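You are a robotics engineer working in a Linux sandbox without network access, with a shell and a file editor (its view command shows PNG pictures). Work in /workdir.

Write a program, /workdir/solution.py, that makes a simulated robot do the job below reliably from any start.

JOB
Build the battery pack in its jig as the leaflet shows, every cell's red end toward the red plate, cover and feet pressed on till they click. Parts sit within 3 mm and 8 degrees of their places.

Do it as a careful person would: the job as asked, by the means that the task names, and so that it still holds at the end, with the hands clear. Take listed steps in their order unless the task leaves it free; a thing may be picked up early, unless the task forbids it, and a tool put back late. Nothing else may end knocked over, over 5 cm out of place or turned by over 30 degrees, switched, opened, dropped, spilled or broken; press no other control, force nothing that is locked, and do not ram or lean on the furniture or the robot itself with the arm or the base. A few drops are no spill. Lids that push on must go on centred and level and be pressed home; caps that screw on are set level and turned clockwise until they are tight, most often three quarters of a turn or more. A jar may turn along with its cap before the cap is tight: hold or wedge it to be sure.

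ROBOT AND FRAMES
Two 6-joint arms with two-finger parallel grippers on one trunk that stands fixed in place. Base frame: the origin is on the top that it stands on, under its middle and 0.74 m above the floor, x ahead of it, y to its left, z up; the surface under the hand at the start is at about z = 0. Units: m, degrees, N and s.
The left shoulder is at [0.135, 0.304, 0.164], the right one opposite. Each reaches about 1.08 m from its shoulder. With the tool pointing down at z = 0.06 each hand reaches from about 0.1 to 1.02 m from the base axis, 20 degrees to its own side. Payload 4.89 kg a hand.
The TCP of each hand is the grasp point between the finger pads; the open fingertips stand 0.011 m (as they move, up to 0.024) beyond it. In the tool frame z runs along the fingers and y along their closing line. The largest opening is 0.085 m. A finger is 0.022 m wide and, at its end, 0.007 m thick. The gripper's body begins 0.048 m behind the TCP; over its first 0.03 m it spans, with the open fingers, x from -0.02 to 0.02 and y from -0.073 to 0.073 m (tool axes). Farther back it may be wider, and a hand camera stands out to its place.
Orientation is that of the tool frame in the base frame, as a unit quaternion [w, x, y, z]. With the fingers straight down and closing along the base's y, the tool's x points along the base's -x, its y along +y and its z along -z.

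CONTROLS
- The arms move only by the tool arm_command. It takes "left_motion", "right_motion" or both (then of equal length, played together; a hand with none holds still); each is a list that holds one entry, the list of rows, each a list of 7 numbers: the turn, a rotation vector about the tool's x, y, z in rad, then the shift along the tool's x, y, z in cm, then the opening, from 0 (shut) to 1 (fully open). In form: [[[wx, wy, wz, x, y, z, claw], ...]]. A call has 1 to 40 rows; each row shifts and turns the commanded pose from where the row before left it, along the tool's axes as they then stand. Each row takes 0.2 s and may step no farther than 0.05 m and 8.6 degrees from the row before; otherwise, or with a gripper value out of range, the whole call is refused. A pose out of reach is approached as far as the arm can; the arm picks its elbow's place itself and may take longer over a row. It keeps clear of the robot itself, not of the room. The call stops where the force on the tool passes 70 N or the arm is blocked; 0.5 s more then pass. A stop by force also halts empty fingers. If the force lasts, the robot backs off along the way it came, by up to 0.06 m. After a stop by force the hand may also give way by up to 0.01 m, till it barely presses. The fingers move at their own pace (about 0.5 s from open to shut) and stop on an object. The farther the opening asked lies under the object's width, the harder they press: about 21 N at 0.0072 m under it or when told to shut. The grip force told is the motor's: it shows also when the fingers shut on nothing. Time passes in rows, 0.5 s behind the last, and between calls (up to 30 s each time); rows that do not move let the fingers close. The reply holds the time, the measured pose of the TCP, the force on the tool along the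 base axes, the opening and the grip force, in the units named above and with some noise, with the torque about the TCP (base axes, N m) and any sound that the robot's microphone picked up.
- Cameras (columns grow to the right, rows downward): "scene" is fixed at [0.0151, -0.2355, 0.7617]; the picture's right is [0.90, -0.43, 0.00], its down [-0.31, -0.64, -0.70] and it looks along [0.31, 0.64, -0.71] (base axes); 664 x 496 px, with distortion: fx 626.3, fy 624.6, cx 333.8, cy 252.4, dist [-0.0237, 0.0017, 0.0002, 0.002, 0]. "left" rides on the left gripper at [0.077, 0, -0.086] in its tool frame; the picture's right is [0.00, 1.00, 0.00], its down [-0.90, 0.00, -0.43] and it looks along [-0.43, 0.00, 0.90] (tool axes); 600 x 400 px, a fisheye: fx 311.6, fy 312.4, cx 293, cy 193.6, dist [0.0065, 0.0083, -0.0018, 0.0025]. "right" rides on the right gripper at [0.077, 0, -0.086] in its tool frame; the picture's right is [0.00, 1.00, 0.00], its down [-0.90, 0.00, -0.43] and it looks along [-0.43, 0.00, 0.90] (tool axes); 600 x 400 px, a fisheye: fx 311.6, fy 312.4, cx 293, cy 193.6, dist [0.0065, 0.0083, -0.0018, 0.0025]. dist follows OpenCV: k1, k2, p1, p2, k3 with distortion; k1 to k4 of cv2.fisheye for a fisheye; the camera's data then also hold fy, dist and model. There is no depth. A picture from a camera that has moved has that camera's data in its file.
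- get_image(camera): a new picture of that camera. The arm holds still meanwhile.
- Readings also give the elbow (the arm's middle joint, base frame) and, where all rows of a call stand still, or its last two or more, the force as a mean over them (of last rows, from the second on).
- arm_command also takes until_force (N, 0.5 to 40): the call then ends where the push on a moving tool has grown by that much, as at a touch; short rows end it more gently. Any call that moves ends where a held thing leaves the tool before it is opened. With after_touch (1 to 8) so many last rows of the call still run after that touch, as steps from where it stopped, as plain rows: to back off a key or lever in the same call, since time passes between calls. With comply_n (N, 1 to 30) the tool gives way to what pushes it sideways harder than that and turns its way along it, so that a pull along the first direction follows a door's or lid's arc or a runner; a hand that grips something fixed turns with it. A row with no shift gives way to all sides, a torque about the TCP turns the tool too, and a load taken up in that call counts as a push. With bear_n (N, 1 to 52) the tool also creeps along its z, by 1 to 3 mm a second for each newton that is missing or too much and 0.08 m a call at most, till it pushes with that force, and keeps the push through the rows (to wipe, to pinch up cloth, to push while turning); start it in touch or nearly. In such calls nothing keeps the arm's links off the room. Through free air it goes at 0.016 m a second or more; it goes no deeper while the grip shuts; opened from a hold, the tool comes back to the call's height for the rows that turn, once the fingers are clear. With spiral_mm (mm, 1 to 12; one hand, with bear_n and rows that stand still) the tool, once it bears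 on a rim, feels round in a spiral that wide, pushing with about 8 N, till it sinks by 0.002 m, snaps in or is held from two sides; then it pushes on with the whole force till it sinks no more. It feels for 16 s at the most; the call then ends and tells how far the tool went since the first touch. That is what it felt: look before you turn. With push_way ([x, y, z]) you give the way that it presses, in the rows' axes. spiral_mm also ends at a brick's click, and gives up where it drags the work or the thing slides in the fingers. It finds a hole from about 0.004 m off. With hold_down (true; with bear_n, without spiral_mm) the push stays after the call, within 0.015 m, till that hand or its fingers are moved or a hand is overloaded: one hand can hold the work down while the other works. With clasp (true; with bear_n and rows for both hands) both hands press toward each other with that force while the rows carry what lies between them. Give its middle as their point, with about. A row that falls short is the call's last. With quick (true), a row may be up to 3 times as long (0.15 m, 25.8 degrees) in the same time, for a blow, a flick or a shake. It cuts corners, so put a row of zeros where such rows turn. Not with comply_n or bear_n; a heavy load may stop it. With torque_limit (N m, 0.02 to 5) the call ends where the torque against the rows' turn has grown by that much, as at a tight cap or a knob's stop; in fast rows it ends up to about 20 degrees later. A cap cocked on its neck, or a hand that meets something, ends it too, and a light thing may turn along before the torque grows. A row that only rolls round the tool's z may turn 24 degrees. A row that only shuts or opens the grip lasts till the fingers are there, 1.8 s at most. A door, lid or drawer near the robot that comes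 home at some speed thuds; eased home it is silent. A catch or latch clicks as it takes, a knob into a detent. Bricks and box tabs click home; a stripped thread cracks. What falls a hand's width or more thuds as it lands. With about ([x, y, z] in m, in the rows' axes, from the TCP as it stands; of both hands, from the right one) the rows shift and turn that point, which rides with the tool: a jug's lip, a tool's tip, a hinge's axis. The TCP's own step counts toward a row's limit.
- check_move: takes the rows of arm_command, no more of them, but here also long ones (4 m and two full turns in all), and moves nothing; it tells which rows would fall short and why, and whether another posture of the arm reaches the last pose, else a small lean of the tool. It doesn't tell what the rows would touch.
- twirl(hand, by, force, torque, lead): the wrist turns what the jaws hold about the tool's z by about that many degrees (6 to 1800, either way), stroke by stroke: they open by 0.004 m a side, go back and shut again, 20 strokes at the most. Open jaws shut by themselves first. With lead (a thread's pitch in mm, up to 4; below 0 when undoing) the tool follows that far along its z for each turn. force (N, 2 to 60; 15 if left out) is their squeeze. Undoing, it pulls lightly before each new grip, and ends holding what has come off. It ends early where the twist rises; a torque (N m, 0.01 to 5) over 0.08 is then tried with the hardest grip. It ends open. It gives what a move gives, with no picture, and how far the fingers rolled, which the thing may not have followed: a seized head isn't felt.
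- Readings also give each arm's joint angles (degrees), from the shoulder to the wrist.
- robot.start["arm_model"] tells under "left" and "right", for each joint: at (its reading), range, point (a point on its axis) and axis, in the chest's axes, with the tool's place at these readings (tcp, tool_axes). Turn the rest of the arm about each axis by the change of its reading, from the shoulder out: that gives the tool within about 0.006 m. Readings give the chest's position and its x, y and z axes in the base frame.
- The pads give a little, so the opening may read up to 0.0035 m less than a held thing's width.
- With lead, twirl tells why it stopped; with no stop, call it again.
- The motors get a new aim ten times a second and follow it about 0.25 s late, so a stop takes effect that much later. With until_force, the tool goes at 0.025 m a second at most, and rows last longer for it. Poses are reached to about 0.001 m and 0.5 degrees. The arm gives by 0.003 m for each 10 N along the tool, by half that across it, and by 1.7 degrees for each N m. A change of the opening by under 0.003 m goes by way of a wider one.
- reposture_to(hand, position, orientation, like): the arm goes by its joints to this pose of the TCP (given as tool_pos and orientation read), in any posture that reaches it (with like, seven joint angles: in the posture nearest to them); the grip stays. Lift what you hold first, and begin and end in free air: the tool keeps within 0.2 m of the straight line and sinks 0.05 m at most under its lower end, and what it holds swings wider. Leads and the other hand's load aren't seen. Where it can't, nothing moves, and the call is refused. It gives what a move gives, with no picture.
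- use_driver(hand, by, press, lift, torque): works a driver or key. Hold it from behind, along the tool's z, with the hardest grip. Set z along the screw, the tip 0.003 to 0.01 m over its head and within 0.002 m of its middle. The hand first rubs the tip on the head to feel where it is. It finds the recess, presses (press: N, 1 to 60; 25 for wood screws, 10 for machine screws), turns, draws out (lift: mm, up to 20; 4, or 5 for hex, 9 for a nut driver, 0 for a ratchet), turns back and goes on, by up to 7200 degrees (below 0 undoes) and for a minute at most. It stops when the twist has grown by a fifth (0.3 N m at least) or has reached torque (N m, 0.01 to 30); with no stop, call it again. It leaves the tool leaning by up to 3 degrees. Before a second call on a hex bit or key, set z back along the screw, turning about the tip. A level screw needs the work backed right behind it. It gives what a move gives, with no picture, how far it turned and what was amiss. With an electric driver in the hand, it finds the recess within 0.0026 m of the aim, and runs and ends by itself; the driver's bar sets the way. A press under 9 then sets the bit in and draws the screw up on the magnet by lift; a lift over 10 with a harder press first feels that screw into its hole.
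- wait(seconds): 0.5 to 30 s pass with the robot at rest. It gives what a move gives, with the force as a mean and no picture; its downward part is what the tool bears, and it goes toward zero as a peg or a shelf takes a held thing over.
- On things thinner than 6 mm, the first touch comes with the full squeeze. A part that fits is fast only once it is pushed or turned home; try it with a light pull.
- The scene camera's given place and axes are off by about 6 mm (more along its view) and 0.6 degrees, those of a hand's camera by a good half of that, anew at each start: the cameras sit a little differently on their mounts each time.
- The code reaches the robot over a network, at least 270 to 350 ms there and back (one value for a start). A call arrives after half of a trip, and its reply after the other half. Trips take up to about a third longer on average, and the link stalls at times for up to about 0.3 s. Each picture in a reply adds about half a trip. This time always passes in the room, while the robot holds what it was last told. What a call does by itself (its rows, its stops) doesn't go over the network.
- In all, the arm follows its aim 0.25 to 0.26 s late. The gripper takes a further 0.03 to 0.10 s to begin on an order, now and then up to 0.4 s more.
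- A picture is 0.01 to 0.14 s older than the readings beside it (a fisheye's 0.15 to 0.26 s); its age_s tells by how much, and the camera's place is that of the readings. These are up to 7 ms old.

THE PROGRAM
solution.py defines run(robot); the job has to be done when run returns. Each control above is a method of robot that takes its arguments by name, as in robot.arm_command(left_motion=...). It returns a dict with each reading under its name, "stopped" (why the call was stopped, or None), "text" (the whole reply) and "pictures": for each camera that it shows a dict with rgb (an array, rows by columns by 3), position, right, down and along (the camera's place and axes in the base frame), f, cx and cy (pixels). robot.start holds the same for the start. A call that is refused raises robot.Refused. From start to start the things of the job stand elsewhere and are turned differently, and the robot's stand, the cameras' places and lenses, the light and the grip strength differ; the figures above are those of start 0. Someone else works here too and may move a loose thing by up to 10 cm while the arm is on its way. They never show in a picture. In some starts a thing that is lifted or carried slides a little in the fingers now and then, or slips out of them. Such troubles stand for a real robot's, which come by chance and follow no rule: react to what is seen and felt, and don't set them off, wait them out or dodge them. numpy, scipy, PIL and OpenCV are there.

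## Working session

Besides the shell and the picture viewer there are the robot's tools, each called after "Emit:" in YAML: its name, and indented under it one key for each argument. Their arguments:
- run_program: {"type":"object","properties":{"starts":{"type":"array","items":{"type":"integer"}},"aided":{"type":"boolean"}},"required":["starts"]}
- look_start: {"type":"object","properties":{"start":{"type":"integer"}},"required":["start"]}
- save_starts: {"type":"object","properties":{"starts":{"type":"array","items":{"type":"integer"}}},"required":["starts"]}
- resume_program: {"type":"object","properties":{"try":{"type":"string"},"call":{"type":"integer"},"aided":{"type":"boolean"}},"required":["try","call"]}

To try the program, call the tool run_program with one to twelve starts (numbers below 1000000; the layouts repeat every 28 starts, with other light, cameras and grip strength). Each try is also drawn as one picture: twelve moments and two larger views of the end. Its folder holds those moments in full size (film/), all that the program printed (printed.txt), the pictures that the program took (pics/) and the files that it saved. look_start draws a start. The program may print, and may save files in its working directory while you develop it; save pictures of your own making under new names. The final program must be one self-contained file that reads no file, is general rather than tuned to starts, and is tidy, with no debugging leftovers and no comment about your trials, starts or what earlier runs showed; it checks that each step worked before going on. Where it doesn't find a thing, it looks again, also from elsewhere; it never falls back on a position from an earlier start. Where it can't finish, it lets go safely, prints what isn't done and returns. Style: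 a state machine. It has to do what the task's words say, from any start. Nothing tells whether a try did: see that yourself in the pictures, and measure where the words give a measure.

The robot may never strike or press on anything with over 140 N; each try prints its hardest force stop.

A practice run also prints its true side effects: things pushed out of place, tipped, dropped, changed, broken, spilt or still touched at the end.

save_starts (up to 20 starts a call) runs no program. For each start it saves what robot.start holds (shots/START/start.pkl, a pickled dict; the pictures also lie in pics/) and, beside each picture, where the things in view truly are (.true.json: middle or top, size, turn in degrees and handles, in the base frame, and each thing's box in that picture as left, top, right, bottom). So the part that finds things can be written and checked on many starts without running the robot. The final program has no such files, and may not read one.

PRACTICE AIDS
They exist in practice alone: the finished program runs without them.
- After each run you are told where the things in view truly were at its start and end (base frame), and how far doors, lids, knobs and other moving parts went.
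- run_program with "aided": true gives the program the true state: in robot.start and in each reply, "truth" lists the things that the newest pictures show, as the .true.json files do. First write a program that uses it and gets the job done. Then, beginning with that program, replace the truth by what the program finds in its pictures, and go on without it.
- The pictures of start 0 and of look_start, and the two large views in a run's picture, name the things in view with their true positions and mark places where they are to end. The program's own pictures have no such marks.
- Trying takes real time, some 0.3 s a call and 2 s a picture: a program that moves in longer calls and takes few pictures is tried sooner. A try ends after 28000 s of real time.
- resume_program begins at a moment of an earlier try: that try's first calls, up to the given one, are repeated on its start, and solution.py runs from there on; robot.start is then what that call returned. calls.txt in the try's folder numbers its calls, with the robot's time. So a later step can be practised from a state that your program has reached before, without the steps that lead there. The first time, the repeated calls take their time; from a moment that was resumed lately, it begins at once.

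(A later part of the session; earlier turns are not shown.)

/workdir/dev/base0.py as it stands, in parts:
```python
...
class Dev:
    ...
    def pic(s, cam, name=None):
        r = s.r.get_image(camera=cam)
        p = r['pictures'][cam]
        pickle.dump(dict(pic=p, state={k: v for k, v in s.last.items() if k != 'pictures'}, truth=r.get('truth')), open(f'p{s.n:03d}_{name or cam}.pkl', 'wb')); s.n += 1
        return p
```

Emit:
run_program:
  starts: [0]

```text
start 0: the program ran to its end; ended at 120 s after 122 calls; force stops 0; side effects: none; picture: runs/005_start0/film.png
truly, at the start (base frame, m): black contact plate middle [0.273, 0.422, 0.013], turned -6.0 degrees; blue contact plate middle [0.194, 0.43, 0.013], turned -6.0 degrees; yellow contact plate middle [0.313, 0.418, 0.013], turned -6.0 degrees; red contact plate middle [0.233, 0.426, 0.013], turned -6.0 degrees; green protection board middle [0.391, 0.225, 0.016], turned -85.0 degrees; white thermal fuse middle [0.353, 0.414, 0.013], turned -96.0 degrees; teal lithium cell middle [0.324, 0.317, 0.013], turned 5.0 degrees; teal lithium cell middle [0.327, 0.278, 0.013], turned 5.0 degrees; teal lithium cell middle [0.331, 0.239, 0.013], turned -175.0 degrees; teal lithium cell middle [0.334, 0.2, 0.013], turned 5.0 degrees; teal lithium cell middle [0.338, 0.161, 0.013], turned -175.0 degrees; teal lithium cell middle [0.341, 0.123, 0.013], turned 5.0 degrees; pack cover middle [0.472, 0.194, 0.009], turned -86.0 degrees; pack foot middle [0.497, 0.338, 0.006], turned -93.0 degrees; pack foot middle [0.395, 0.528, 0.006], turned -101.0 degrees; battery leaflet middle [0.622, 0.255, 0.133], turned -90.0 degrees
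truly, at the end (base frame, m): black contact plate middle [0.273, 0.422, 0.013], turned -6.0 degrees; blue contact plate middle [0.194, 0.43, 0.013], turned -6.0 degrees; yellow contact plate middle [0.313, 0.418, 0.013], turned -6.0 degrees; red contact plate middle [0.233, 0.426, 0.013], turned -6.0 degrees; green protection board middle [0.391, 0.225, 0.016], turned -85.0 degrees; white thermal fuse middle [0.353, 0.414, 0.013], turned -96.0 degrees; teal lithium cell middle [0.324, 0.317, 0.013], turned 5.0 degrees; teal lithium cell middle [0.327, 0.278, 0.013], turned 5.0 degrees; teal lithium cell middle [0.331, 0.239, 0.013], turned -175.0 degrees; teal lithium cell middle [0.334, 0.2, 0.013], turned 5.0 degrees; teal lithium cell middle [0.338, 0.161, 0.013], turned -175.0 degrees; teal lithium cell middle [0.341, 0.123, 0.013], turned 5.0 degrees; pack cover middle [0.472, 0.194, 0.009], turned -86.0 degrees; pack foot middle [0.497, 0.338, 0.006], turned -93.0 degrees; pack foot middle [0.395, 0.528, 0.006], turned -101.0 degrees; contact rack middle [0.273, 0.422, 0.005], turned -96.0 degrees
d would fall short: row 4 (row 4: the arm would meet the other arm; short by 0.062 m and 16.0 degrees; another posture of the arm reaches the last pose)
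check 0.24 0.53 0 left hand would fall short: row 3, 4 (row 3: the arm would meet the other arm; short by 0.01 m and 0.0 degrees; no clear posture reaches the last pose from here; it does with the tool turned by [-15.0, 0.0, 0.0] degrees about the base axes)
check 0.24 0.53 90 left hand would fall short: row 3, 4 (row 3: the arm would meet the other arm; short by 0.017 m and 4.0 degrees; no clear posture reaches the last pose from here; it does with the tool turned by [-11.0, 11.0, 0.0] degrees about the base axes)
check 0.24 0.53 -90 left hand would fall short: row 3, 4 (row 3: the arm would meet the other arm; short by 0.017 m and 4.0 degrees; no clear posture reaches the last pose from here; it does with the tool turned by [0.0, 15.0, 0.0] degrees about the base axes)
check 0.27 0.42 0 left hand would fall short: row 4 (row 4: the arm would meet the robot's body; short by 0.035 m and 0.0 degrees; no clear posture reaches the last pose from here; it does with the tool turned by [-11.0, 11.0, 0.0] degrees about the base axes)
check 0.27 0.42 90 left hand would fall short: row 4 (row 4: the arm would meet the robot's body; short by 0.035 m and 10.0 degrees; no clear posture reaches the last pose from here; it does with the tool turned by [-11.0, 11.0, 0.0] degrees about the base axes)
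check 0.27 0.42 -90 left hand would fall short: row 4 (row 4: the arm would meet the robot's body; short by 0.035 m and 10.0 degrees; no clear posture reaches the last pose from here; it does with the tool turned by [0.0, 15.0, 0.0] degrees about the base axes)
check 0.3 0.42 0 left hand would fall short: row 4 (row 4: the arm would meet the robot's body; short by 0.011 m and 0.0 degrees; no clear posture reaches the last pose from here; it does with the tool turned by [-15.0, 0.0, 0.0] degrees about the base axes)
check 0.3 0.42 90 left hand would fall short: row 4 (row 4: the arm would meet the robot's body; short by 0.011 m and 3.0 degrees; no clear posture reaches the last pose from here; it does with the tool turned by [0.0, -15.0, 0.0] degrees about the base axes)
check 0.3 0.42 -90 left hand would fall short: row 4 (row 4: the arm would meet the robot's body; short by 0.011 m and 3.0 degrees; no clear posture reaches the last pose from here; it does with the tool turned by [0.0, 15.0, 0.0] degrees about the base axes)
```

```bash
cd /workdir; grep -v ^check runs/005_start0/printed.txt | head -32 | cut -c1-200; grep ^check runs/005_start0/printed.txt | head -27| sed 's/left hand would fall short//; s/degrees about the base axes//; s/no clear posture reaches the last pose from here; it does with the tool//' | cut -c1-200; python3 -c "
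import cv2,numpy as np,glob
f=sorted(glob.glob('runs/005_start0/pics/0*_left.png'))[1:]
ims=[cv2.rotate(cv2.imread(x),cv2.ROTATE_180) for x in f]
cv2.imwrite('view/a.png',np.hstack([cv2.resize(i[70:250,190:430],None,fx=2.6,fy=2.6,interpolation=cv2.INTER_CUBIC) for i in ims]))
f=sorted(glob.glob('runs/005_start0/pics/*_right.png'))[1:]
print(len(f))
ims=[cv2.rotate(cv2.imread(x),cv2.ROTATE_180) for x in f]
for i,im in enumerate(ims): cv2.putText(im,str(i+3),(5,30),0,1,(0,0,255),2)
cv2.imwrite('view/b.png',np.vstack([np.hstack(ims[i:i+3]) for i in (0,3,6,9)]))
"
```

```text
go right [ 0.4  -0.2   0.35] err mm [-0.7 -0.4  0.1] deg [ 0.34 -0.11  0.  ] None [-0.1, 0.4, 0.1] 0.0854 [13.4, -15.2, 0.0, 102.6, 87.6, 89.7, 13.4] t 2.3
wait right [ 0.4  -0.2   0.35] err mm [-0.4  0.1 -0.1] deg [0. 0. 0.] None [0.0, 0.7, -0.2] 0.0854 [13.6, -15.0, 0.0, 102.4, 87.5, 90.0, 13.6] t 3.6
wait right [ 0.4  -0.2   0.35] err mm [-0.4  0.1 -0.1] deg [0. 0. 0.] None [-0.1, 0.3, 0.1] 0.0854 [13.6, -15.0, 0.0, 102.4, 87.5, 90.0, 13.6] t 4.9
go left [0.4  0.33 0.33] err mm [ 1.6 -3.3  0.2] deg [0.06 0.4  0.25] None [-0.2, -0.1, 0.2] 0.0853 [-9.9, -38.0, 0.0, 126.6, 112.9, 86.1, -8.8] t 6.5
wait left [0.4  0.33 0.33] err mm [ 1.3 -3.1  0.1] deg [ 0.06 -0.07  0.25] None [0.5, -0.8, 0.4] 0.0853 [-10.1, -38.4, 0.0, 126.9, 113.2, 85.9, -9.0] t 7.8
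wait left [0.4  0.33 0.33] err mm [ 1.3 -3.1  0.1] deg [ 0.06 -0.07  0.25] None [-0.4, 0.7, 0.5] 0.0853 [-10.1, -38.3, 0.0, 126.8, 113.2, 85.9, -9.0] t 9.1
go left [0.585 0.39  0.265] err mm [-2.  -0.8  0.2] deg [0.06 0.04 0.25] None [-0.5, -0.2, 0.3] 0.0853 [-14.3, -7.6, 0.0, 118.8, 135.5, 84.2, -12.8] t 11.3
wait left [0.585 0.39  0.265] err mm [-2.1 -0.8  0.1] deg [ 0.06 -0.07  0.25] None [-0.4, -0.4, 0.1] 0.0853 [-14.3, -7.6, 0.0, 118.9, 135.6, 84.2, -12.8] t 12.6
go left [0.585 0.255 0.265] err mm [-1.2 -1.1  2. ] deg [0.29 0.04 0.3 ] None [-0.1, 0.5, -0.6] 0.0853 [4.5, -2.9, 0.0, 114.5, 136.4, 92.3, 4.3] t 14.7
wait left [0.585 0.255 0.265] err mm [-1.2 -0.9  2. ] deg [0.06 0.04 0.25] None [0.0, 0.5, 0.3] 0.0853 [4.4, -3.0, 0.0, 114.6, 136.5, 92.0, 4.1] t 16.0
go left [0.585 0.12  0.265] err mm [-0.3  1.2  1.7] deg [0.06 0.04 0.25] None [0.3, 0.2, 0.2] 0.0853 [20.3, 5.7, 0.0, 105.3, 134.6, 98.6, 18.7] t 18.8
wait left [0.585 0.12  0.265] err mm [-0.3  1.2  1.8] deg [0.06 0.04 0.25] None [0.0, 0.0, 0.2] 0.0853 [20.3, 5.7, 0.0, 105.3, 134.6, 98.6, 18.7] t 20.1
go left [0.35 0.42 0.35] err mm [-0.6  0.9  1. ] deg [-0.46 -0.46 -0.23] None [0.3, 0.5, -0.7] 0.0853 [-28.3, -33.0, 0.0, 112.4, 79.7, 89.5, -28.5] t 23.4
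wait left [0.35 0.42 0.35] err mm [-0.3  0.9  1. ] deg [-0.11 -0.23 -0.11] None [0.2, -0.4, -0.5] 0.0853 [-28.0, -32.7, 0.0, 112.2, 79.7, 89.8, -28.1] t 24.7
go right [0.33 0.1  0.15] err mm [-0.9  1.2 -0.6] deg [-0.34  0.    0.  ] None [0.0, 0.4, -0.4] 0.0854 [49.6, 16.9, 0.0, 100.3, 116.9, 90.2, 49.6] t 27.5
go right [0.2687 0.14   0.0522] err mm [-0.9 -1.9 -0.3] deg [-0.09 -0.19  0.13] None [-0.5, -0.3, -0.4] 0.0854 [50.3, 28.6, 0.0, 98.2, 113.7, 75.0, 48.5] t 29.1
wait right [0.2687 0.14   0.0522] err mm [-0.8 -2.1  0. ] deg [ 0.02 -0.19  0.11] None [0.5, -0.9, -0.7] 0.0854 [50.2, 28.5, 0.0, 98.3, 113.8, 74.9, 48.4] t 30.4
go right [0.2687 0.22   0.0522] err mm [-2.9 -0.8  1.4] deg [-0.32 -0.19  0.17] None [0.3, 0.2, -0.1] 0.0854 [54.8, 36.9, 0.0, 84.0, 109.0, 74.1, 53.0] t 32.1
wait right [0.2687 0.22   0.0522] err mm [-2.9 -0.8  1.4] deg [ 0.02 -0.19  0.11] None [0.3, -0.4, -0.5] 0.0854 [54.7, 36.8, 0.0, 84.3, 109.3, 74.0, 53.0] t 33.4
go right [0.2687 0.3    0.0522] err mm [-3.6 -0.5  1.8] deg [-0.32 -0.19  0.17] None [-0.1, 0.2, -0.1] 0.0854 [58.3, 46.2, 0.0, 67.4, 102.7, 73.4, 56.6] t 35.1
wait right [0.2687 0.3    0.0522] err mm [-3.6 -0.6  1.8] deg [ 0.02 -0.19  0.11] None [-0.8, 0.7, -0.3] 0.0854 [58.3, 46.1, 0.0, 67.8, 103.1, 73.3, 56.6] t 36.4
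go right [0.2639 0.22   0.102 ] err mm [-3.1 -1.7  0.3] deg [ 0.23 -0.19 -0.04] None [-0.3, -0.2, 0.1] 0.0854 [55.0, 33.2, 0.0, 82.4, 104.1, 73.8, 53.3] t 38.3
wait right [0.2639 0.22   0.102 ] err mm [-3.2 -1.2  0.3] deg [ 0.02 -0.19  0.11] None [0.5, -0.4, -0.2] 0.0854 [55.1, 33.4, 0.0, 82.0, 103.8, 73.9, 53.3] t 39.6
go right [0.2453 0.2253 0.1047] err mm [ 4.9 -2.7  0.4] deg [ -1.15   2.81 -12.8 ] None [0.1, 0.2, 0.7] 0.0854 [59.5, 34.1, 0.0, 79.2, 102.2, 83.3, 26.6] t 41.8
wait right [0.2453 0.2253 0.1047] err mm [ 4.9 -2.7  0.4] deg [ -1.19   2.91 -12.84] None [0.2, -0.6, 0.2] 0.0854 [59.5, 34.2, 0.0, 79.2, 102.2, 83.3, 26.7] t 43.1
go right [0.24   0.3291 0.0472] err mm [  10.7 -105.    57.2] deg [  6.84  -2.73 -57.84] None [-0.1, 0.9, 0.6] 0.0854 [59.5, 34.4, 0.0, 78.9, 102.2, 83.3, 26.7] t 44.6
wait right [0.24   0.3291 0.0472] err mm [  10.7 -105.1   57.3] deg [  6.84  -2.73 -57.84] None [-0.5, -0.3, 0.7] 0.0854 [59.5, 34.4, 0.0, 78.9, 102.2, 83.3, 26.7] t 45.9
go right [0.24   0.2891 0.0472] err mm [ 10.7 -65.1  57.4] deg [  6.84  -2.73 -57.84] None [0.5, -0.7, 0.1] 0.0854 [59.5, 34.4, 0.0, 78.9, 102.2, 83.3, 26.7] t 47.4
wait right [0.24   0.2891 0.0472] err mm [ 10.7 -65.1  57.4] deg [  6.84  -2.73 -57.84] None [-0.4, 0.4, 0.3] 0.0854 [59.5, 34.4, 0.0, 78.9, 102.2, 83.3, 26.7] t 48.7
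go right [0.24   0.2191 0.0472] err mm [10.7  4.9 57.3] deg [  6.84  -2.73 -57.84] None [-1.0, 0.5, -0.1] 0.0854 [59.5, 34.4, 0.0, 78.9, 102.2, 83.3, 26.7] t 50.2
wait right [0.24   0.2191 0.0472] err mm [10.7  4.9 57.3] deg [  6.84  -2.73 -57.84] None [0.4, -0.6, -0.4] 0.0854 [59.5, 34.4, 0.0, 78.9, 102.2, 83.3, 26.7] t 51.5
go right [0.24   0.1591 0.0472] err mm [10.7 64.9 57.4] deg [  6.84  -2.73 -57.84] None [0.4, 0.3, -0.8] 0.0854 [59.5, 34.4, 0.0, 78.9, 102.2, 83.3, 26.7] t 53.0
check 0.24 0.12 0 every row is in reach
check 0.24 0.12 90 every row is in reach
check 0.24 0.12 -90 every row is in reach
check 0.24 0.2 0 every row is in reach
check 0.24 0.2 90 every row is in reach
check 0.24 0.2 -90 every row is in reach
check 0.24 0.26 0 : row 4 (row 4: the arm would meet the robot's body; short by 0.016 m and 0.0 degrees;  turned by [-11.0, 11.0, 0.0] )
check 0.24 0.26 90 : row 4 (row 4: the arm would meet the robot's body; short by 0.014 m and 3.0 degrees;  turned by [0.0, -15.0, 0.0] )
check 0.24 0.26 -90 : row 4 (row 4: the arm would meet the robot's body; short by 0.014 m and 3.0 degrees;  turned by [0.0, 15.0, 0.0] )
check 0.24 0.3 0 : row 4 (row 4: the arm would meet the robot's body; short by 0.069 m and 0.0 degrees;  turned by [0.0, 15.0, 0.0] )
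check 0.24 0.3 90 : row 4 (row 4: the arm would meet the robot's body; short by 0.037 m and 10.0 degrees;  turned by [-11.0, 11.0, 0.0] )
check 0.24 0.3 -90 : row 4 (row 4: the arm would meet the robot's body; short by 0.037 m and 10.0 degrees;  turned by [0.0, 15.0, 0.0] )
check 0.24 0.33 0 : row 4 (row 4: the arm would meet the robot's body; short by 0.08 m and 0.0 degrees;  turned by [0.0, 15.0, 0.0] )
check 0.24 0.33 90 : row 4 (row 4: the arm would meet the robot's body; short by 0.044 m and 12.0 degrees; another posture of the arm reaches the last pose)
check 0.24 0.33 -90 : row 4 (row 4: the arm would meet the robot's body; short by 0.044 m and 12.0 degrees; another posture of the arm reaches the last pose)
check 0.24 0.38 0 : row 4 (row 4: the arm would meet the robot's body; short by 0.078 m and 0.0 degrees;  turned by [0.0, 15.0, 0.0] )
check 0.24 0.38 90 : row 4 (row 4: the arm would meet the robot's body; short by 0.049 m and 13.0 degrees;  turned by [0.0, 15.0, 0.0] )
check 0.24 0.38 -90 : row 3, 4 (row 3: the arm would meet the robot's body; short by 0.011 m and 3.0 degrees;  turned by [0.0, 15.0, 0.0] )
check 0.24 0.42 0 : row 4 (row 4: the arm would meet the robot's body; short by 0.055 m and 0.0 degrees;  turned by [0.0, 15.0, 0.0] )
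check 0.24 0.42 90 : row 3, 4 (row 3: the arm would meet the robot's body; short by 0.006 m and 2.0 degrees;  turned by [0.0, 15.0, 0.0] )
check 0.24 0.42 -90 : row 3, 4 (row 3: the arm would meet the robot's body; short by 0.015 m and 4.0 degrees;  turned by [0.0, 15.0, 0.0] )
check 0.24 0.46 0 : row 4 (row 4: the arm would meet the robot's body; short by 0.05 m and 0.0 degrees;  turned by [-11.0, 11.0, 0.0] )
check 0.24 0.46 90 : row 3, 4 (row 3: the arm would meet the robot's body; short by 0.01 m and 3.0 degrees;  turned by [-11.0, 11.0, 0.0] )
check 0.24 0.46 -90 : row 4 (row 4: the arm would meet the robot's body; short by 0.049 m and 13.0 degrees;  turned by [0.0, 15.0, 0.0] )
check 0.24 0.5 0 : row 4 (row 4: the arm would meet the other arm; short by 0.058 m and 0.0 degrees; another posture of the arm reaches the last pose)
check 0.24 0.5 90 : row 4 (row 4: the arm would meet the robot's body; short by 0.09 m and 23.0 degrees;  turned by [-11.0, 11.0, 0.0] )
check 0.24 0.5 -90 : row 4 (row 4: the arm would meet the other arm; short by 0.062 m and 16.0 degrees; another posture of the arm reaches the last pose)
22
```

View /workdir/view/a.png

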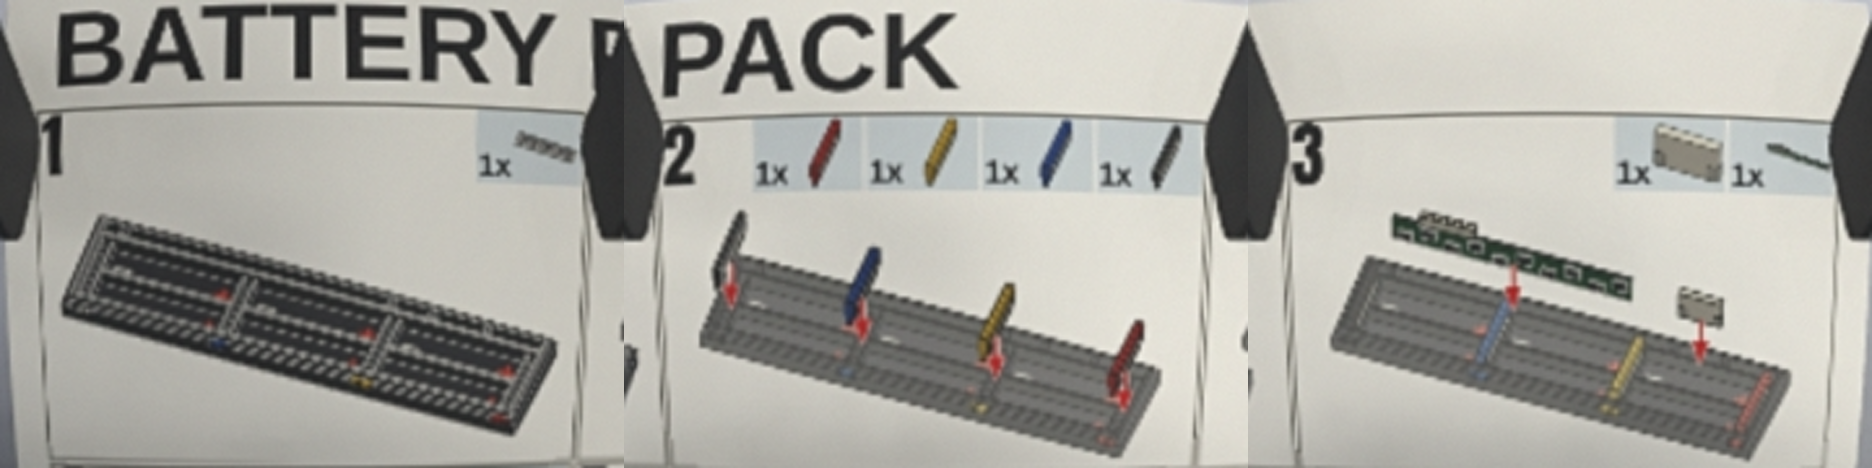

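View /workdir/view/b.png

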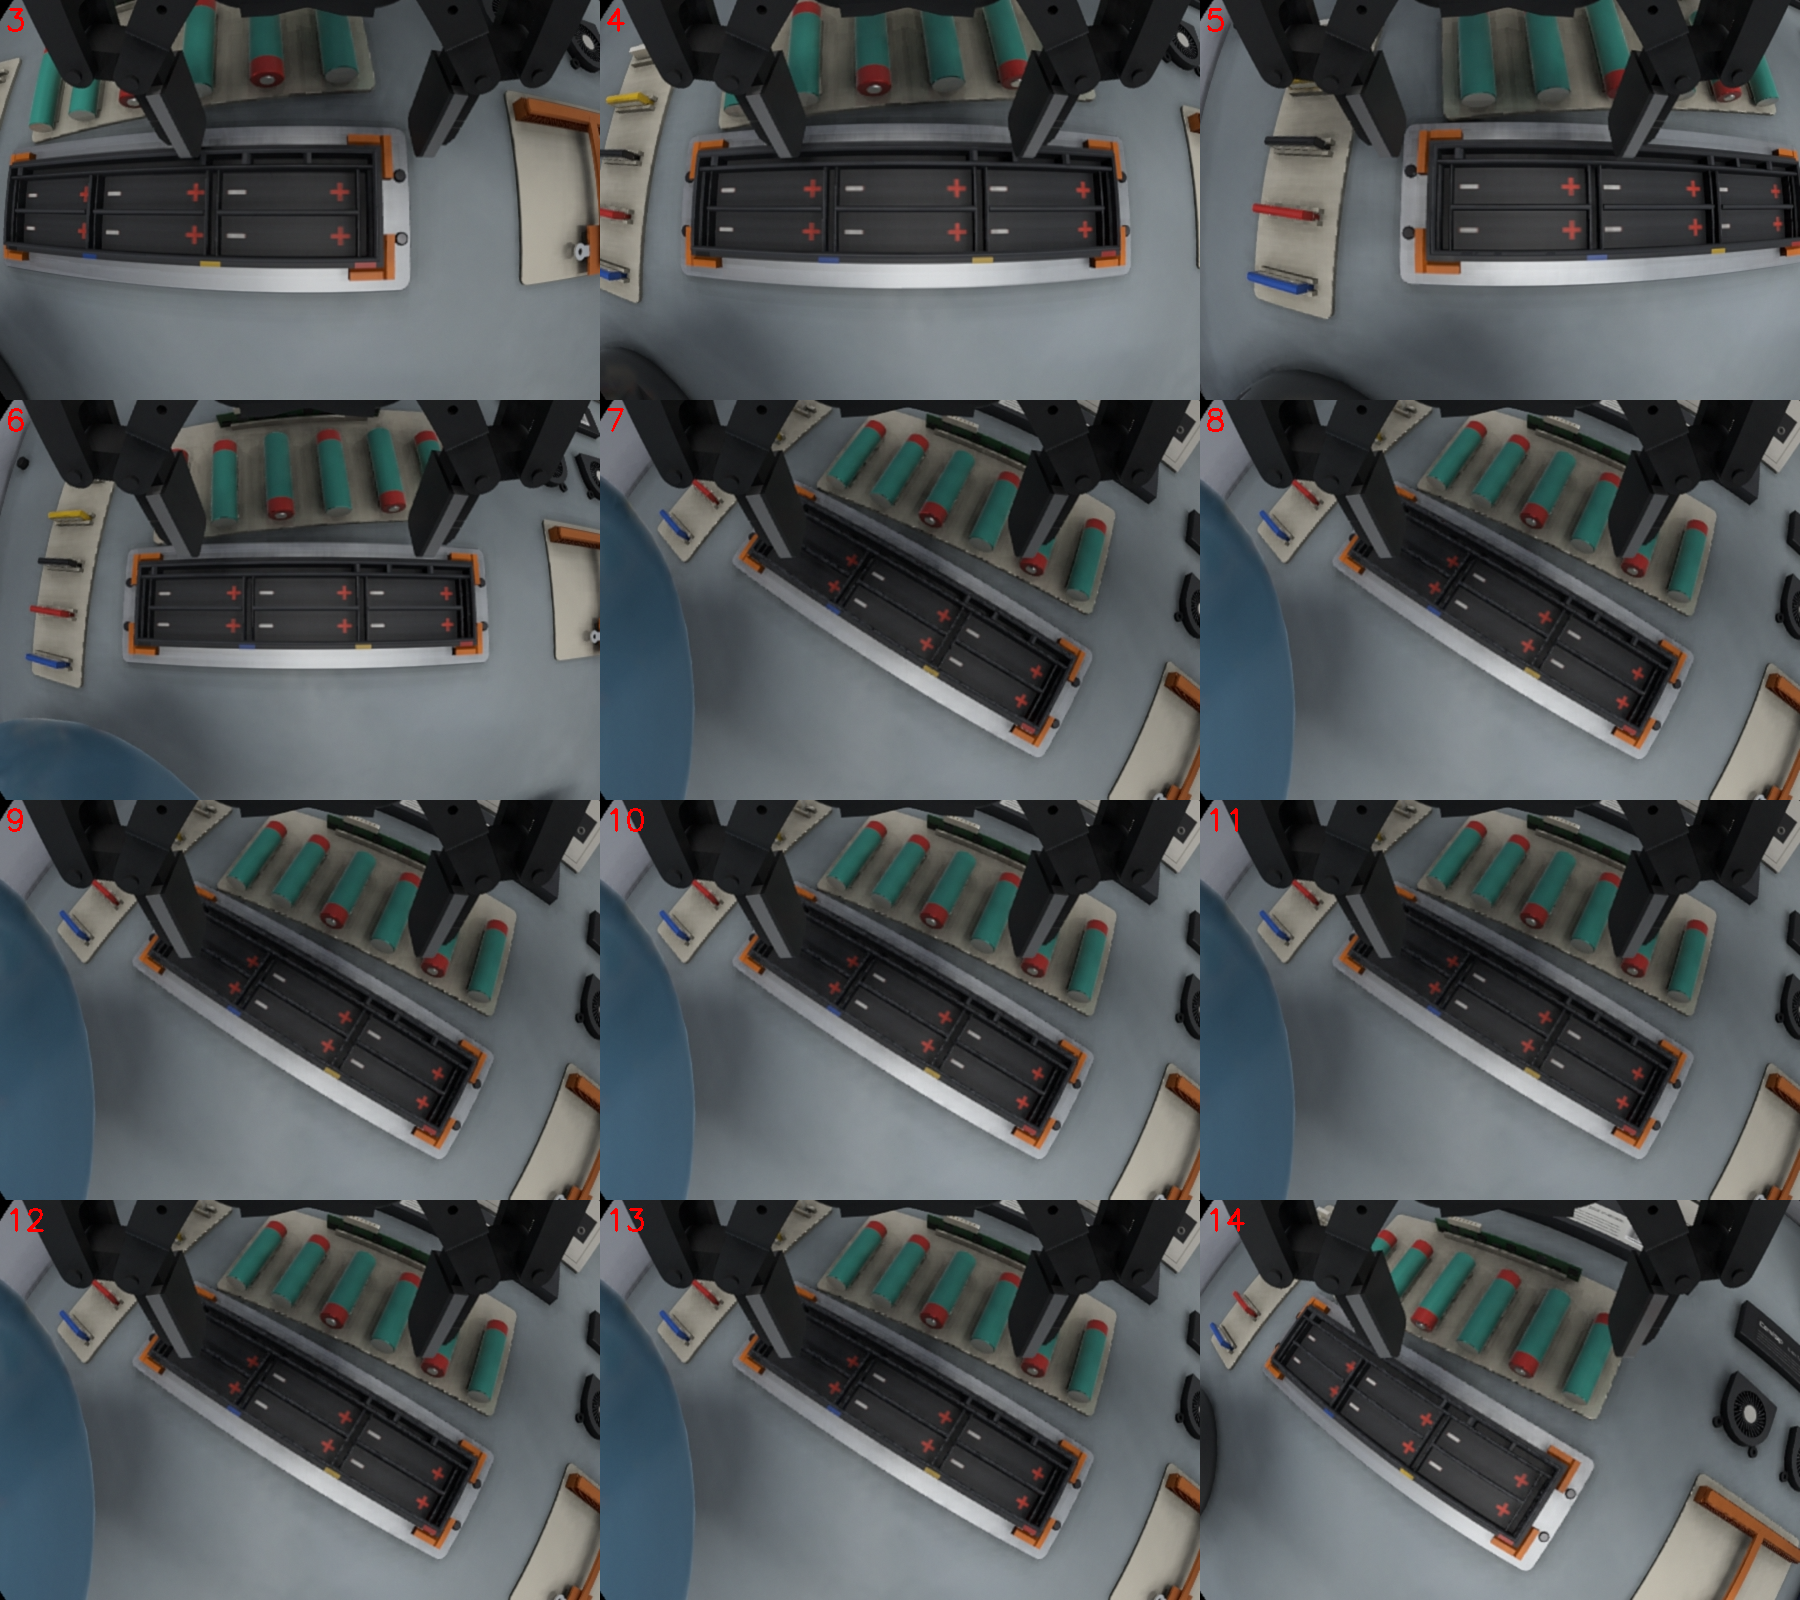

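View /workdir/runs/005_start0/film.png

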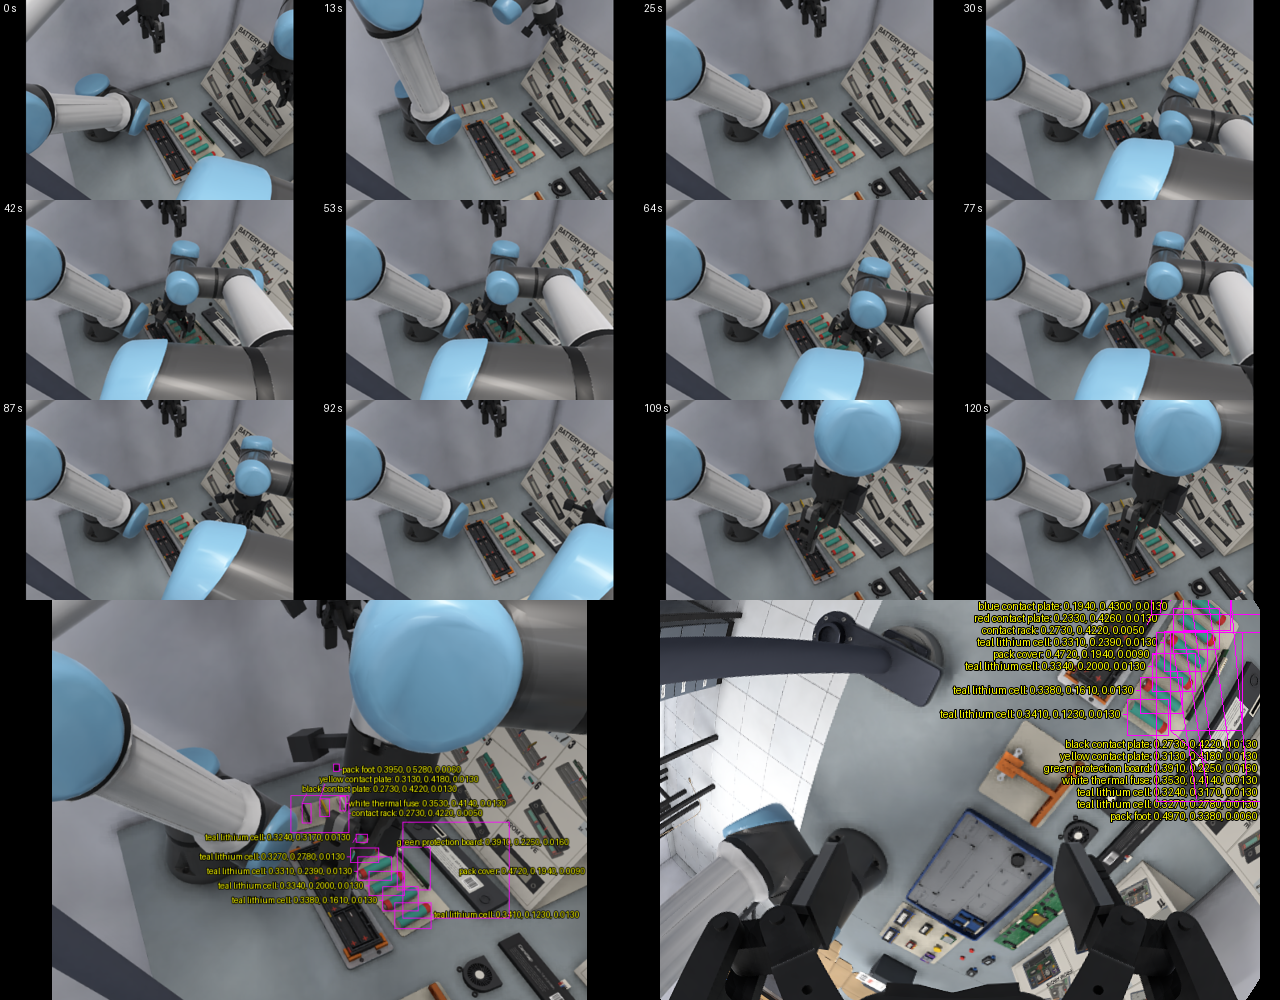

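```bash
cd /workdir; python3 -c "
import pickle,numpy as np
for s in range(28):
    d=pickle.load(open(f'shots/{s}/start.pkl','rb'))
    p=d['pictures']
    print(s,p['scene']['position'],p['scene']['along'].round(2),p['scene']['f'],'|',p['left']['cx'],p['left']['cy'],p['left']['f'],p['left']['dist'],(p['left']['position']-d['left_tool_pos']).round(4),p['left']['along'].round(3))
"; cat runs/005_start0/calls.txt | tail -3
```

```text
0 [ 0.0151 -0.2355  0.7617] [ 0.31  0.64 -0.71] 626.3 | 293.0 193.6 311.6 [ 0.0065  0.0083 -0.0018  0.0025] [-0.0768  0.      0.0859] [ 0.431  0.    -0.902]
1 [ 0.0034 -0.2177  0.7691] [ 0.32  0.6  -0.73] 653.6 | 293.0 193.6 311.6 [ 0.0065  0.0083 -0.0018  0.0025] [-0.0766 -0.0002  0.0858] [ 0.432 -0.    -0.902]
2 [0.0577 0.1667 0.9322] [ 0.3   0.12 -0.95] 630.2 | 293.0 193.6 311.6 [ 0.0065  0.0083 -0.0018  0.0025] [-0.0769  0.      0.0859] [ 0.429  0.001 -0.903]
3 [ 0.0233 -0.2154  0.768 ] [ 0.34  0.6  -0.72] 653.6 | 293.0 193.6 311.6 [ 0.0065  0.0083 -0.0018  0.0025] [-0.077  0.     0.086] [ 0.43   0.001 -0.903]
4 [-0.1184 -0.185   0.7759] [ 0.52  0.5  -0.69] 611.0 | 293.0 193.6 311.6 [ 0.0065  0.0083 -0.0018  0.0025] [-0.077  -0.0001  0.0855] [ 0.43   0.001 -0.903]
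5 [-0.1335 -0.1173  0.7455] [ 0.53  0.49 -0.69] 653.6 | 293.0 193.6 311.6 [ 0.0065  0.0083 -0.0018  0.0025] [-0.0767 -0.0002  0.0857] [ 0.431  0.001 -0.902]
6 [-0.2272 -0.2906  1.0662] [ 0.44  0.5  -0.75] 653.6 | 293.0 193.6 311.6 [ 0.0065  0.0083 -0.0018  0.0025] [-0.0768  0.      0.086 ] [ 0.43   0.    -0.903]
7 [ 0.1385 -0.2244  0.7567] [ 0.21  0.65 -0.73] 653.6 | 293.0 193.6 311.6 [ 0.0065  0.0083 -0.0018  0.0025] [-0.0767  0.0001  0.0859] [ 0.43  -0.    -0.903]
8 [ 0.1533 -0.1903  0.8356] [ 0.14  0.57 -0.81] 630.5 | 293.0 193.6 311.6 [ 0.0065  0.0083 -0.0018  0.0025] [-0.077   0.0003  0.0856] [ 0.43   0.    -0.903]
9 [-0.0231 -0.1754  0.7802] [ 0.38  0.57 -0.73] 653.6 | 293.0 193.6 311.6 [ 0.0065  0.0083 -0.0018  0.0025] [-0.0766 -0.0001  0.0857] [ 0.43  -0.    -0.903]
10 [-0.1356 -0.2252  0.7175] [ 0.52  0.57 -0.63] 653.6 | 293.0 193.6 311.6 [ 0.0065  0.0083 -0.0018  0.0025] [-0.0768 -0.0004  0.0857] [ 0.43  -0.    -0.903]
11 [0.1098 0.1872 0.9543] [ 0.25  0.11 -0.96] 627.4 | 293.0 193.6 311.6 [ 0.0065  0.0083 -0.0018  0.0025] [-0.0768 -0.0001  0.086 ] [ 0.432 -0.001 -0.902]
12 [0.0262 0.346  1.0534] [ 0.28 -0.01 -0.96] 538.6 | 293.0 193.6 311.6 [ 0.0065  0.0083 -0.0018  0.0025] [-0.077   0.      0.0859] [ 0.43  -0.    -0.903]
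13 [ 0.0768 -0.1466  0.8161] [ 0.23  0.57 -0.79] 653.6 | 293.0 193.6 311.6 [ 0.0065  0.0083 -0.0018  0.0025] [-0.0766  0.      0.086 ] [ 0.432  0.001 -0.902]
14 [ 0.113  -0.1682  0.8463] [ 0.18  0.53 -0.83] 572.5 | 293.0 193.6 311.6 [ 0.0065  0.0083 -0.0018  0.0025] [-0.0769 -0.0001  0.0858] [ 0.431 -0.001 -0.902]
15 [0.0308 0.2149 1.029 ] [ 0.32  0.23 -0.92] 477.7 | 293.0 193.6 311.6 [ 0.0065  0.0083 -0.0018  0.0025] [-0.0769  0.      0.0855] [ 0.428 -0.001 -0.904]
16 [0.0923 0.3379 1.0331] [ 0.22 -0.03 -0.98] 493.8 | 293.0 193.6 311.6 [ 0.0065  0.0083 -0.0018  0.0025] [-0.0757  0.0001  0.0831] [ 0.432  0.001 -0.902]
17 [ 0.0375 -0.1612  0.8   ] [ 0.3   0.54 -0.78] 653.6 | 293.0 193.6 311.6 [ 0.0065  0.0083 -0.0018  0.0025] [-0.0767 -0.0001  0.0859] [ 0.431 -0.    -0.902]
18 [ 0.0589 -0.2386  0.7647] [ 0.28  0.63 -0.73] 608.2 | 293.0 193.6 311.6 [ 0.0065  0.0083 -0.0018  0.0025] [-0.0768 -0.0001  0.0861] [ 0.43   0.002 -0.903]
19 [0.0714 0.0439 0.9845] [ 0.25  0.33 -0.91] 653.6 | 293.0 193.6 311.6 [ 0.0065  0.0083 -0.0018  0.0025] [-0.0769 -0.0003  0.086 ] [ 0.431  0.    -0.902]
20 [-0.1228  0.0633  0.8465] [ 0.28  0.47 -0.84] 340.2 | 293.0 193.6 311.6 [ 0.0065  0.0083 -0.0018  0.0025] [-0.077   0.0003  0.0857] [ 0.43  -0.    -0.903]
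21 [-0.0704 -0.1402  0.769 ] [ 0.43  0.53 -0.73] 637.0 | 293.0 193.6 311.6 [ 0.0065  0.0083 -0.0018  0.0025] [-0.0769 -0.0003  0.0857] [ 0.43   0.001 -0.903]
22 [ 0.0687 -0.1236  0.8802] [ 0.3   0.58 -0.76] 570.5 | 293.0 193.6 311.6 [ 0.0065  0.0083 -0.0018  0.0025] [-0.0768 -0.0002  0.086 ] [ 0.432 -0.001 -0.902]
23 [-0.0478 -0.1608  0.7989] [ 0.42  0.51 -0.75] 650.7 | 293.0 193.6 311.6 [ 0.0065  0.0083 -0.0018  0.0025] [-0.0769  0.      0.0858] [ 0.432  0.001 -0.902]
24 [ 0.0881 -0.2396  0.8484] [ 0.28  0.57 -0.77] 568.1 | 293.0 193.6 311.6 [ 0.0065  0.0083 -0.0018  0.0025] [-0.0769  0.0001  0.0857] [ 0.432  0.002 -0.902]
25 [ 0.0152 -0.4582  0.3617] [ 0.46  0.85 -0.25] 653.6 | 293.0 193.6 311.6 [ 0.0065  0.0083 -0.0018  0.0025] [-0.0767 -0.0002  0.0858] [ 0.43  -0.001 -0.903]
26 [0.1473 0.096  0.9407] [ 0.18  0.25 -0.95] 644.0 | 293.0 193.6 311.6 [ 0.0065  0.0083 -0.0018  0.0025] [-0.0768  0.0001  0.0859] [ 0.429 -0.002 -0.903]
27 [ 0.0557 -0.4949  0.3061] [ 0.35  0.92 -0.16] 653.6 | 293.0 193.6 311.6 [ 0.0065  0.0083 -0.0018  0.0025] [-0.077   0.0003  0.0859] [ 0.431  0.001 -0.902]
120 119.0 s check_move
121 119.3 s check_move
122 119.6 s check_move
```

```bash
cd /workdir; cat > dev/t1.py <<'EOF'
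import pickle,glob,numpy as np
from scipy.spatial.transform import Rotation as Rot
st=pickle.load(open('shots/0/start.pkl','rb'))
def fk(h,q):
    m=st['arm_model'][h]; R=np.eye(3); t=np.zeros(3)
    for i in range(7):
        if i==2: continue
        a=np.array(m['axis'][i]); p=np.array(m['point'][i]); Ri=Rot.from_rotvec(a/np.linalg.norm(a)*np.radians(q[i]-m['at'][i])).as_matrix()
        t=t+R@(p-Ri@p); R=R@Ri
    return R@np.array(m['tcp'])+t+np.array(st['chest position']), R@np.array(m['tool_axes']).T
for f in sorted(glob.glob('runs/005_start0/p0*.pkl')):
    d=pickle.load(open(f,'rb')); h='left' if 'left' in f else 'right'; s=d['state']; pic=d['pic']
    p,R=fk(h,s[h+'_joint angles']); q=s[h+'_orientation']; Rm=Rot.from_quat([q[1],q[2],q[3],q[0]]).as_matrix()
    C=np.array([pic['right'],pic['down'],pic['along']]).T
    print(h,np.round(s[h+'_tool_pos'],3),((np.array(s[h+'_tool_pos'])-p)*1000).round(1),np.degrees(Rot.from_matrix(Rm@R.T).as_rotvec()).round(2),(Rm.T@(pic['position']-s[h+'_tool_pos'])*1000).round(2),(Rm.T@C[:,2]).round(4),(Rm.T@C[:,0]).round(4))
EOF
python3 dev/t1.py
```

```text
left [0.583 0.389 0.265] [ 0.2 -0.7  0.4] [-0.02 -0.13 -0.01] [ 7.651e+01  1.000e-02 -8.613e+01] [-4.297e-01 -5.000e-04  9.029e-01] [-1.6e-03  1.0e+00 -2.0e-04]
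left [0.584 0.254 0.267] [0.4 0.2 0. ] [-0.03  0.02  0.1 ] [ 76.94   0.21 -85.89] [-4.314e-01 -4.000e-04  9.022e-01] [-0.0012  1.     -0.    ]
left [0.585 0.121 0.267] [ 0.2 -0.5 -0.5] [-0.03  0.08  0.04] [ 76.99   0.31 -85.8 ] [-4.313e-01 -5.000e-04  9.021e-01] [-1.3e-03  1.0e+00  1.0e-04]
right [0.268 0.138 0.052] [-0.1  0.2 -0.4] [ 0.   -0.02  0.05] [ 7.711e+01  2.000e-02 -8.511e+01] [-4.309e-01  1.000e-04  9.024e-01] [-1.e-03  1.e+00 -5.e-04]
right [0.266 0.219 0.054] [-0.4  0.3 -0.2] [0.07 0.02 0.07] [ 76.88   0.12 -85.08] [-4.310e-01  2.000e-04  9.023e-01] [-1.e-03  1.e+00 -7.e-04]
right [0.265 0.299 0.054] [0.4 0.3 0.5] [ 0.08  0.   -0.01] [ 7.710e+01  2.000e-02 -8.479e+01] [-4.308e-01  4.000e-04  9.024e-01] [-0.0014  1.     -0.0011]
right [0.261 0.219 0.102] [-0.  -0.7 -0.6] [-0.04  0.05 -0.03] [ 76.72   0.32 -84.92] [-4.308e-01  3.000e-04  9.024e-01] [-9.e-04  1.e+00 -7.e-04]
right [0.25  0.223 0.105] [0.2 0.  0.4] [0.02 0.01 0.09] [ 77.28   0.6  -84.79] [-4.319e-01  3.000e-04  9.020e-01] [-0.0018  1.0001 -0.0012]
right [0.251 0.224 0.104] [-0.3 -0.2 -0.1] [-0.07  0.06  0.09] [ 77.4    0.3  -84.97] [-4.318e-01  3.000e-04  9.020e-01] [-0.0019  1.     -0.0012]
right [0.251 0.224 0.105] [-0.3 -0.2 -0. ] [-0.07  0.06  0.09] [ 77.29   0.24 -84.89] [-4.319e-01  2.000e-04  9.020e-01] [-0.0019  1.     -0.0012]
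right [0.251 0.224 0.104] [-0.3 -0.2 -0.1] [-0.07  0.06  0.09] [ 77.31   0.24 -84.99] [-4.318e-01  3.000e-04  9.020e-01] [-0.0019  1.     -0.0012]
right [0.251 0.224 0.104] [-0.3 -0.2 -0.1] [-0.07  0.06  0.09] [ 77.31   0.24 -84.99] [-4.318e-01  3.000e-04  9.020e-01] [-0.0019  1.     -0.0012]
right [0.251 0.224 0.104] [-0.3 -0.2 -0.1] [-0.07  0.06  0.09] [ 77.31   0.24 -84.99] [-4.318e-01  3.000e-04  9.020e-01] [-0.0019  1.     -0.0012]
right [0.251 0.224 0.104] [-0.3 -0.2 -0.1] [-0.07  0.06  0.09] [ 77.4    0.3  -84.97] [-4.318e-01  3.000e-04  9.020e-01] [-0.0019  1.     -0.0012]
right [0.293 0.159 0.103] [ 0.4 -0.1 -0.3] [0.   0.03 0.11] [ 77.31   0.33 -85.2 ] [-4.320e-01  6.000e-04  9.018e-01] [-0.0018  1.     -0.0015]
right [0.324 0.107 0.102] [ 0.9 -0.1  0.3] [-0.02 -0.07 -0.08] [ 77.15   0.23 -85.12] [-0.4318  0.0011  0.902 ] [-0.      1.     -0.0012]
right [0.276 0.181 0.149] [ 0.9 -0.3 -0.3] [ 0.06 -0.    0.04] [ 7.749e+01 -8.000e-02 -8.511e+01] [-4.306e-01  4.000e-04  9.025e-01] [-0.0014  1.     -0.0011]
right [0.285 0.177 0.147] [ 0.  -0.  -0.3] [ 0.01 -0.    0.03] [ 76.87  -0.37 -84.91] [-4.297e-01 -6.000e-04  9.030e-01] [-9.e-04  1.e+00  2.e-04]
right [0.286 0.177 0.147] [-0.9  0.2 -0.6] [-0.06  0.06  0.08] [ 7.694e+01  1.000e-02 -8.515e+01] [-4.285e-01 -5.000e-04  9.036e-01] [-3.e-04  1.e+00  6.e-04]
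right [0.29  0.186 0.145] [ 0.1 -0.5 -0.6] [-0.15 -0.08 -0.09] [ 77.29  -0.26 -85.3 ] [-4.289e-01  6.000e-04  9.033e-01] [ 8.e-04  1.e+00 -3.e-04]
right [0.357 0.226 0.125] [-0.5 -0.2 -0.4] [-0.1  -0.03 -0.01] [ 77.26  -0.24 -84.99] [-4.286e-01  6.000e-04  9.036e-01] [ 7.e-04  1.e+00 -3.e-04]
right [0.435 0.096 0.129] [ 0.4 -0.3 -0.4] [-0.01 -0.01  0.07] [ 77.09  -0.36 -85.11] [-4.295e-01 -3.000e-04  9.030e-01] [-1.600e-03  9.999e-01 -4.000e-04]
right [0.446 0.066 0.114] [ 0.5 -0.1 -0.4] [-0.04 -0.04  0.03] [ 76.45  -0.22 -85.09] [-4.292e-01  6.000e-04  9.032e-01] [-5.0000e-04  1.0001e+00 -9.0000e-04]
right [0.441 0.097 0.138] [-0.1 -0.5 -0.5] [-0.03 -0.06  0.04] [ 7.681e+01  5.000e-02 -8.516e+01] [-0.4302  0.0013  0.9027] [ 1.0e-04  1.0e+00 -1.3e-03]
right [0.434 0.102 0.13 ] [0.3 0.1 0.3] [ 0.03 -0.07 -0.03] [ 76.59   0.28 -85.19] [-4.314e-01 -9.000e-04  9.022e-01] [-5.e-04  1.e+00  9.e-04]
```

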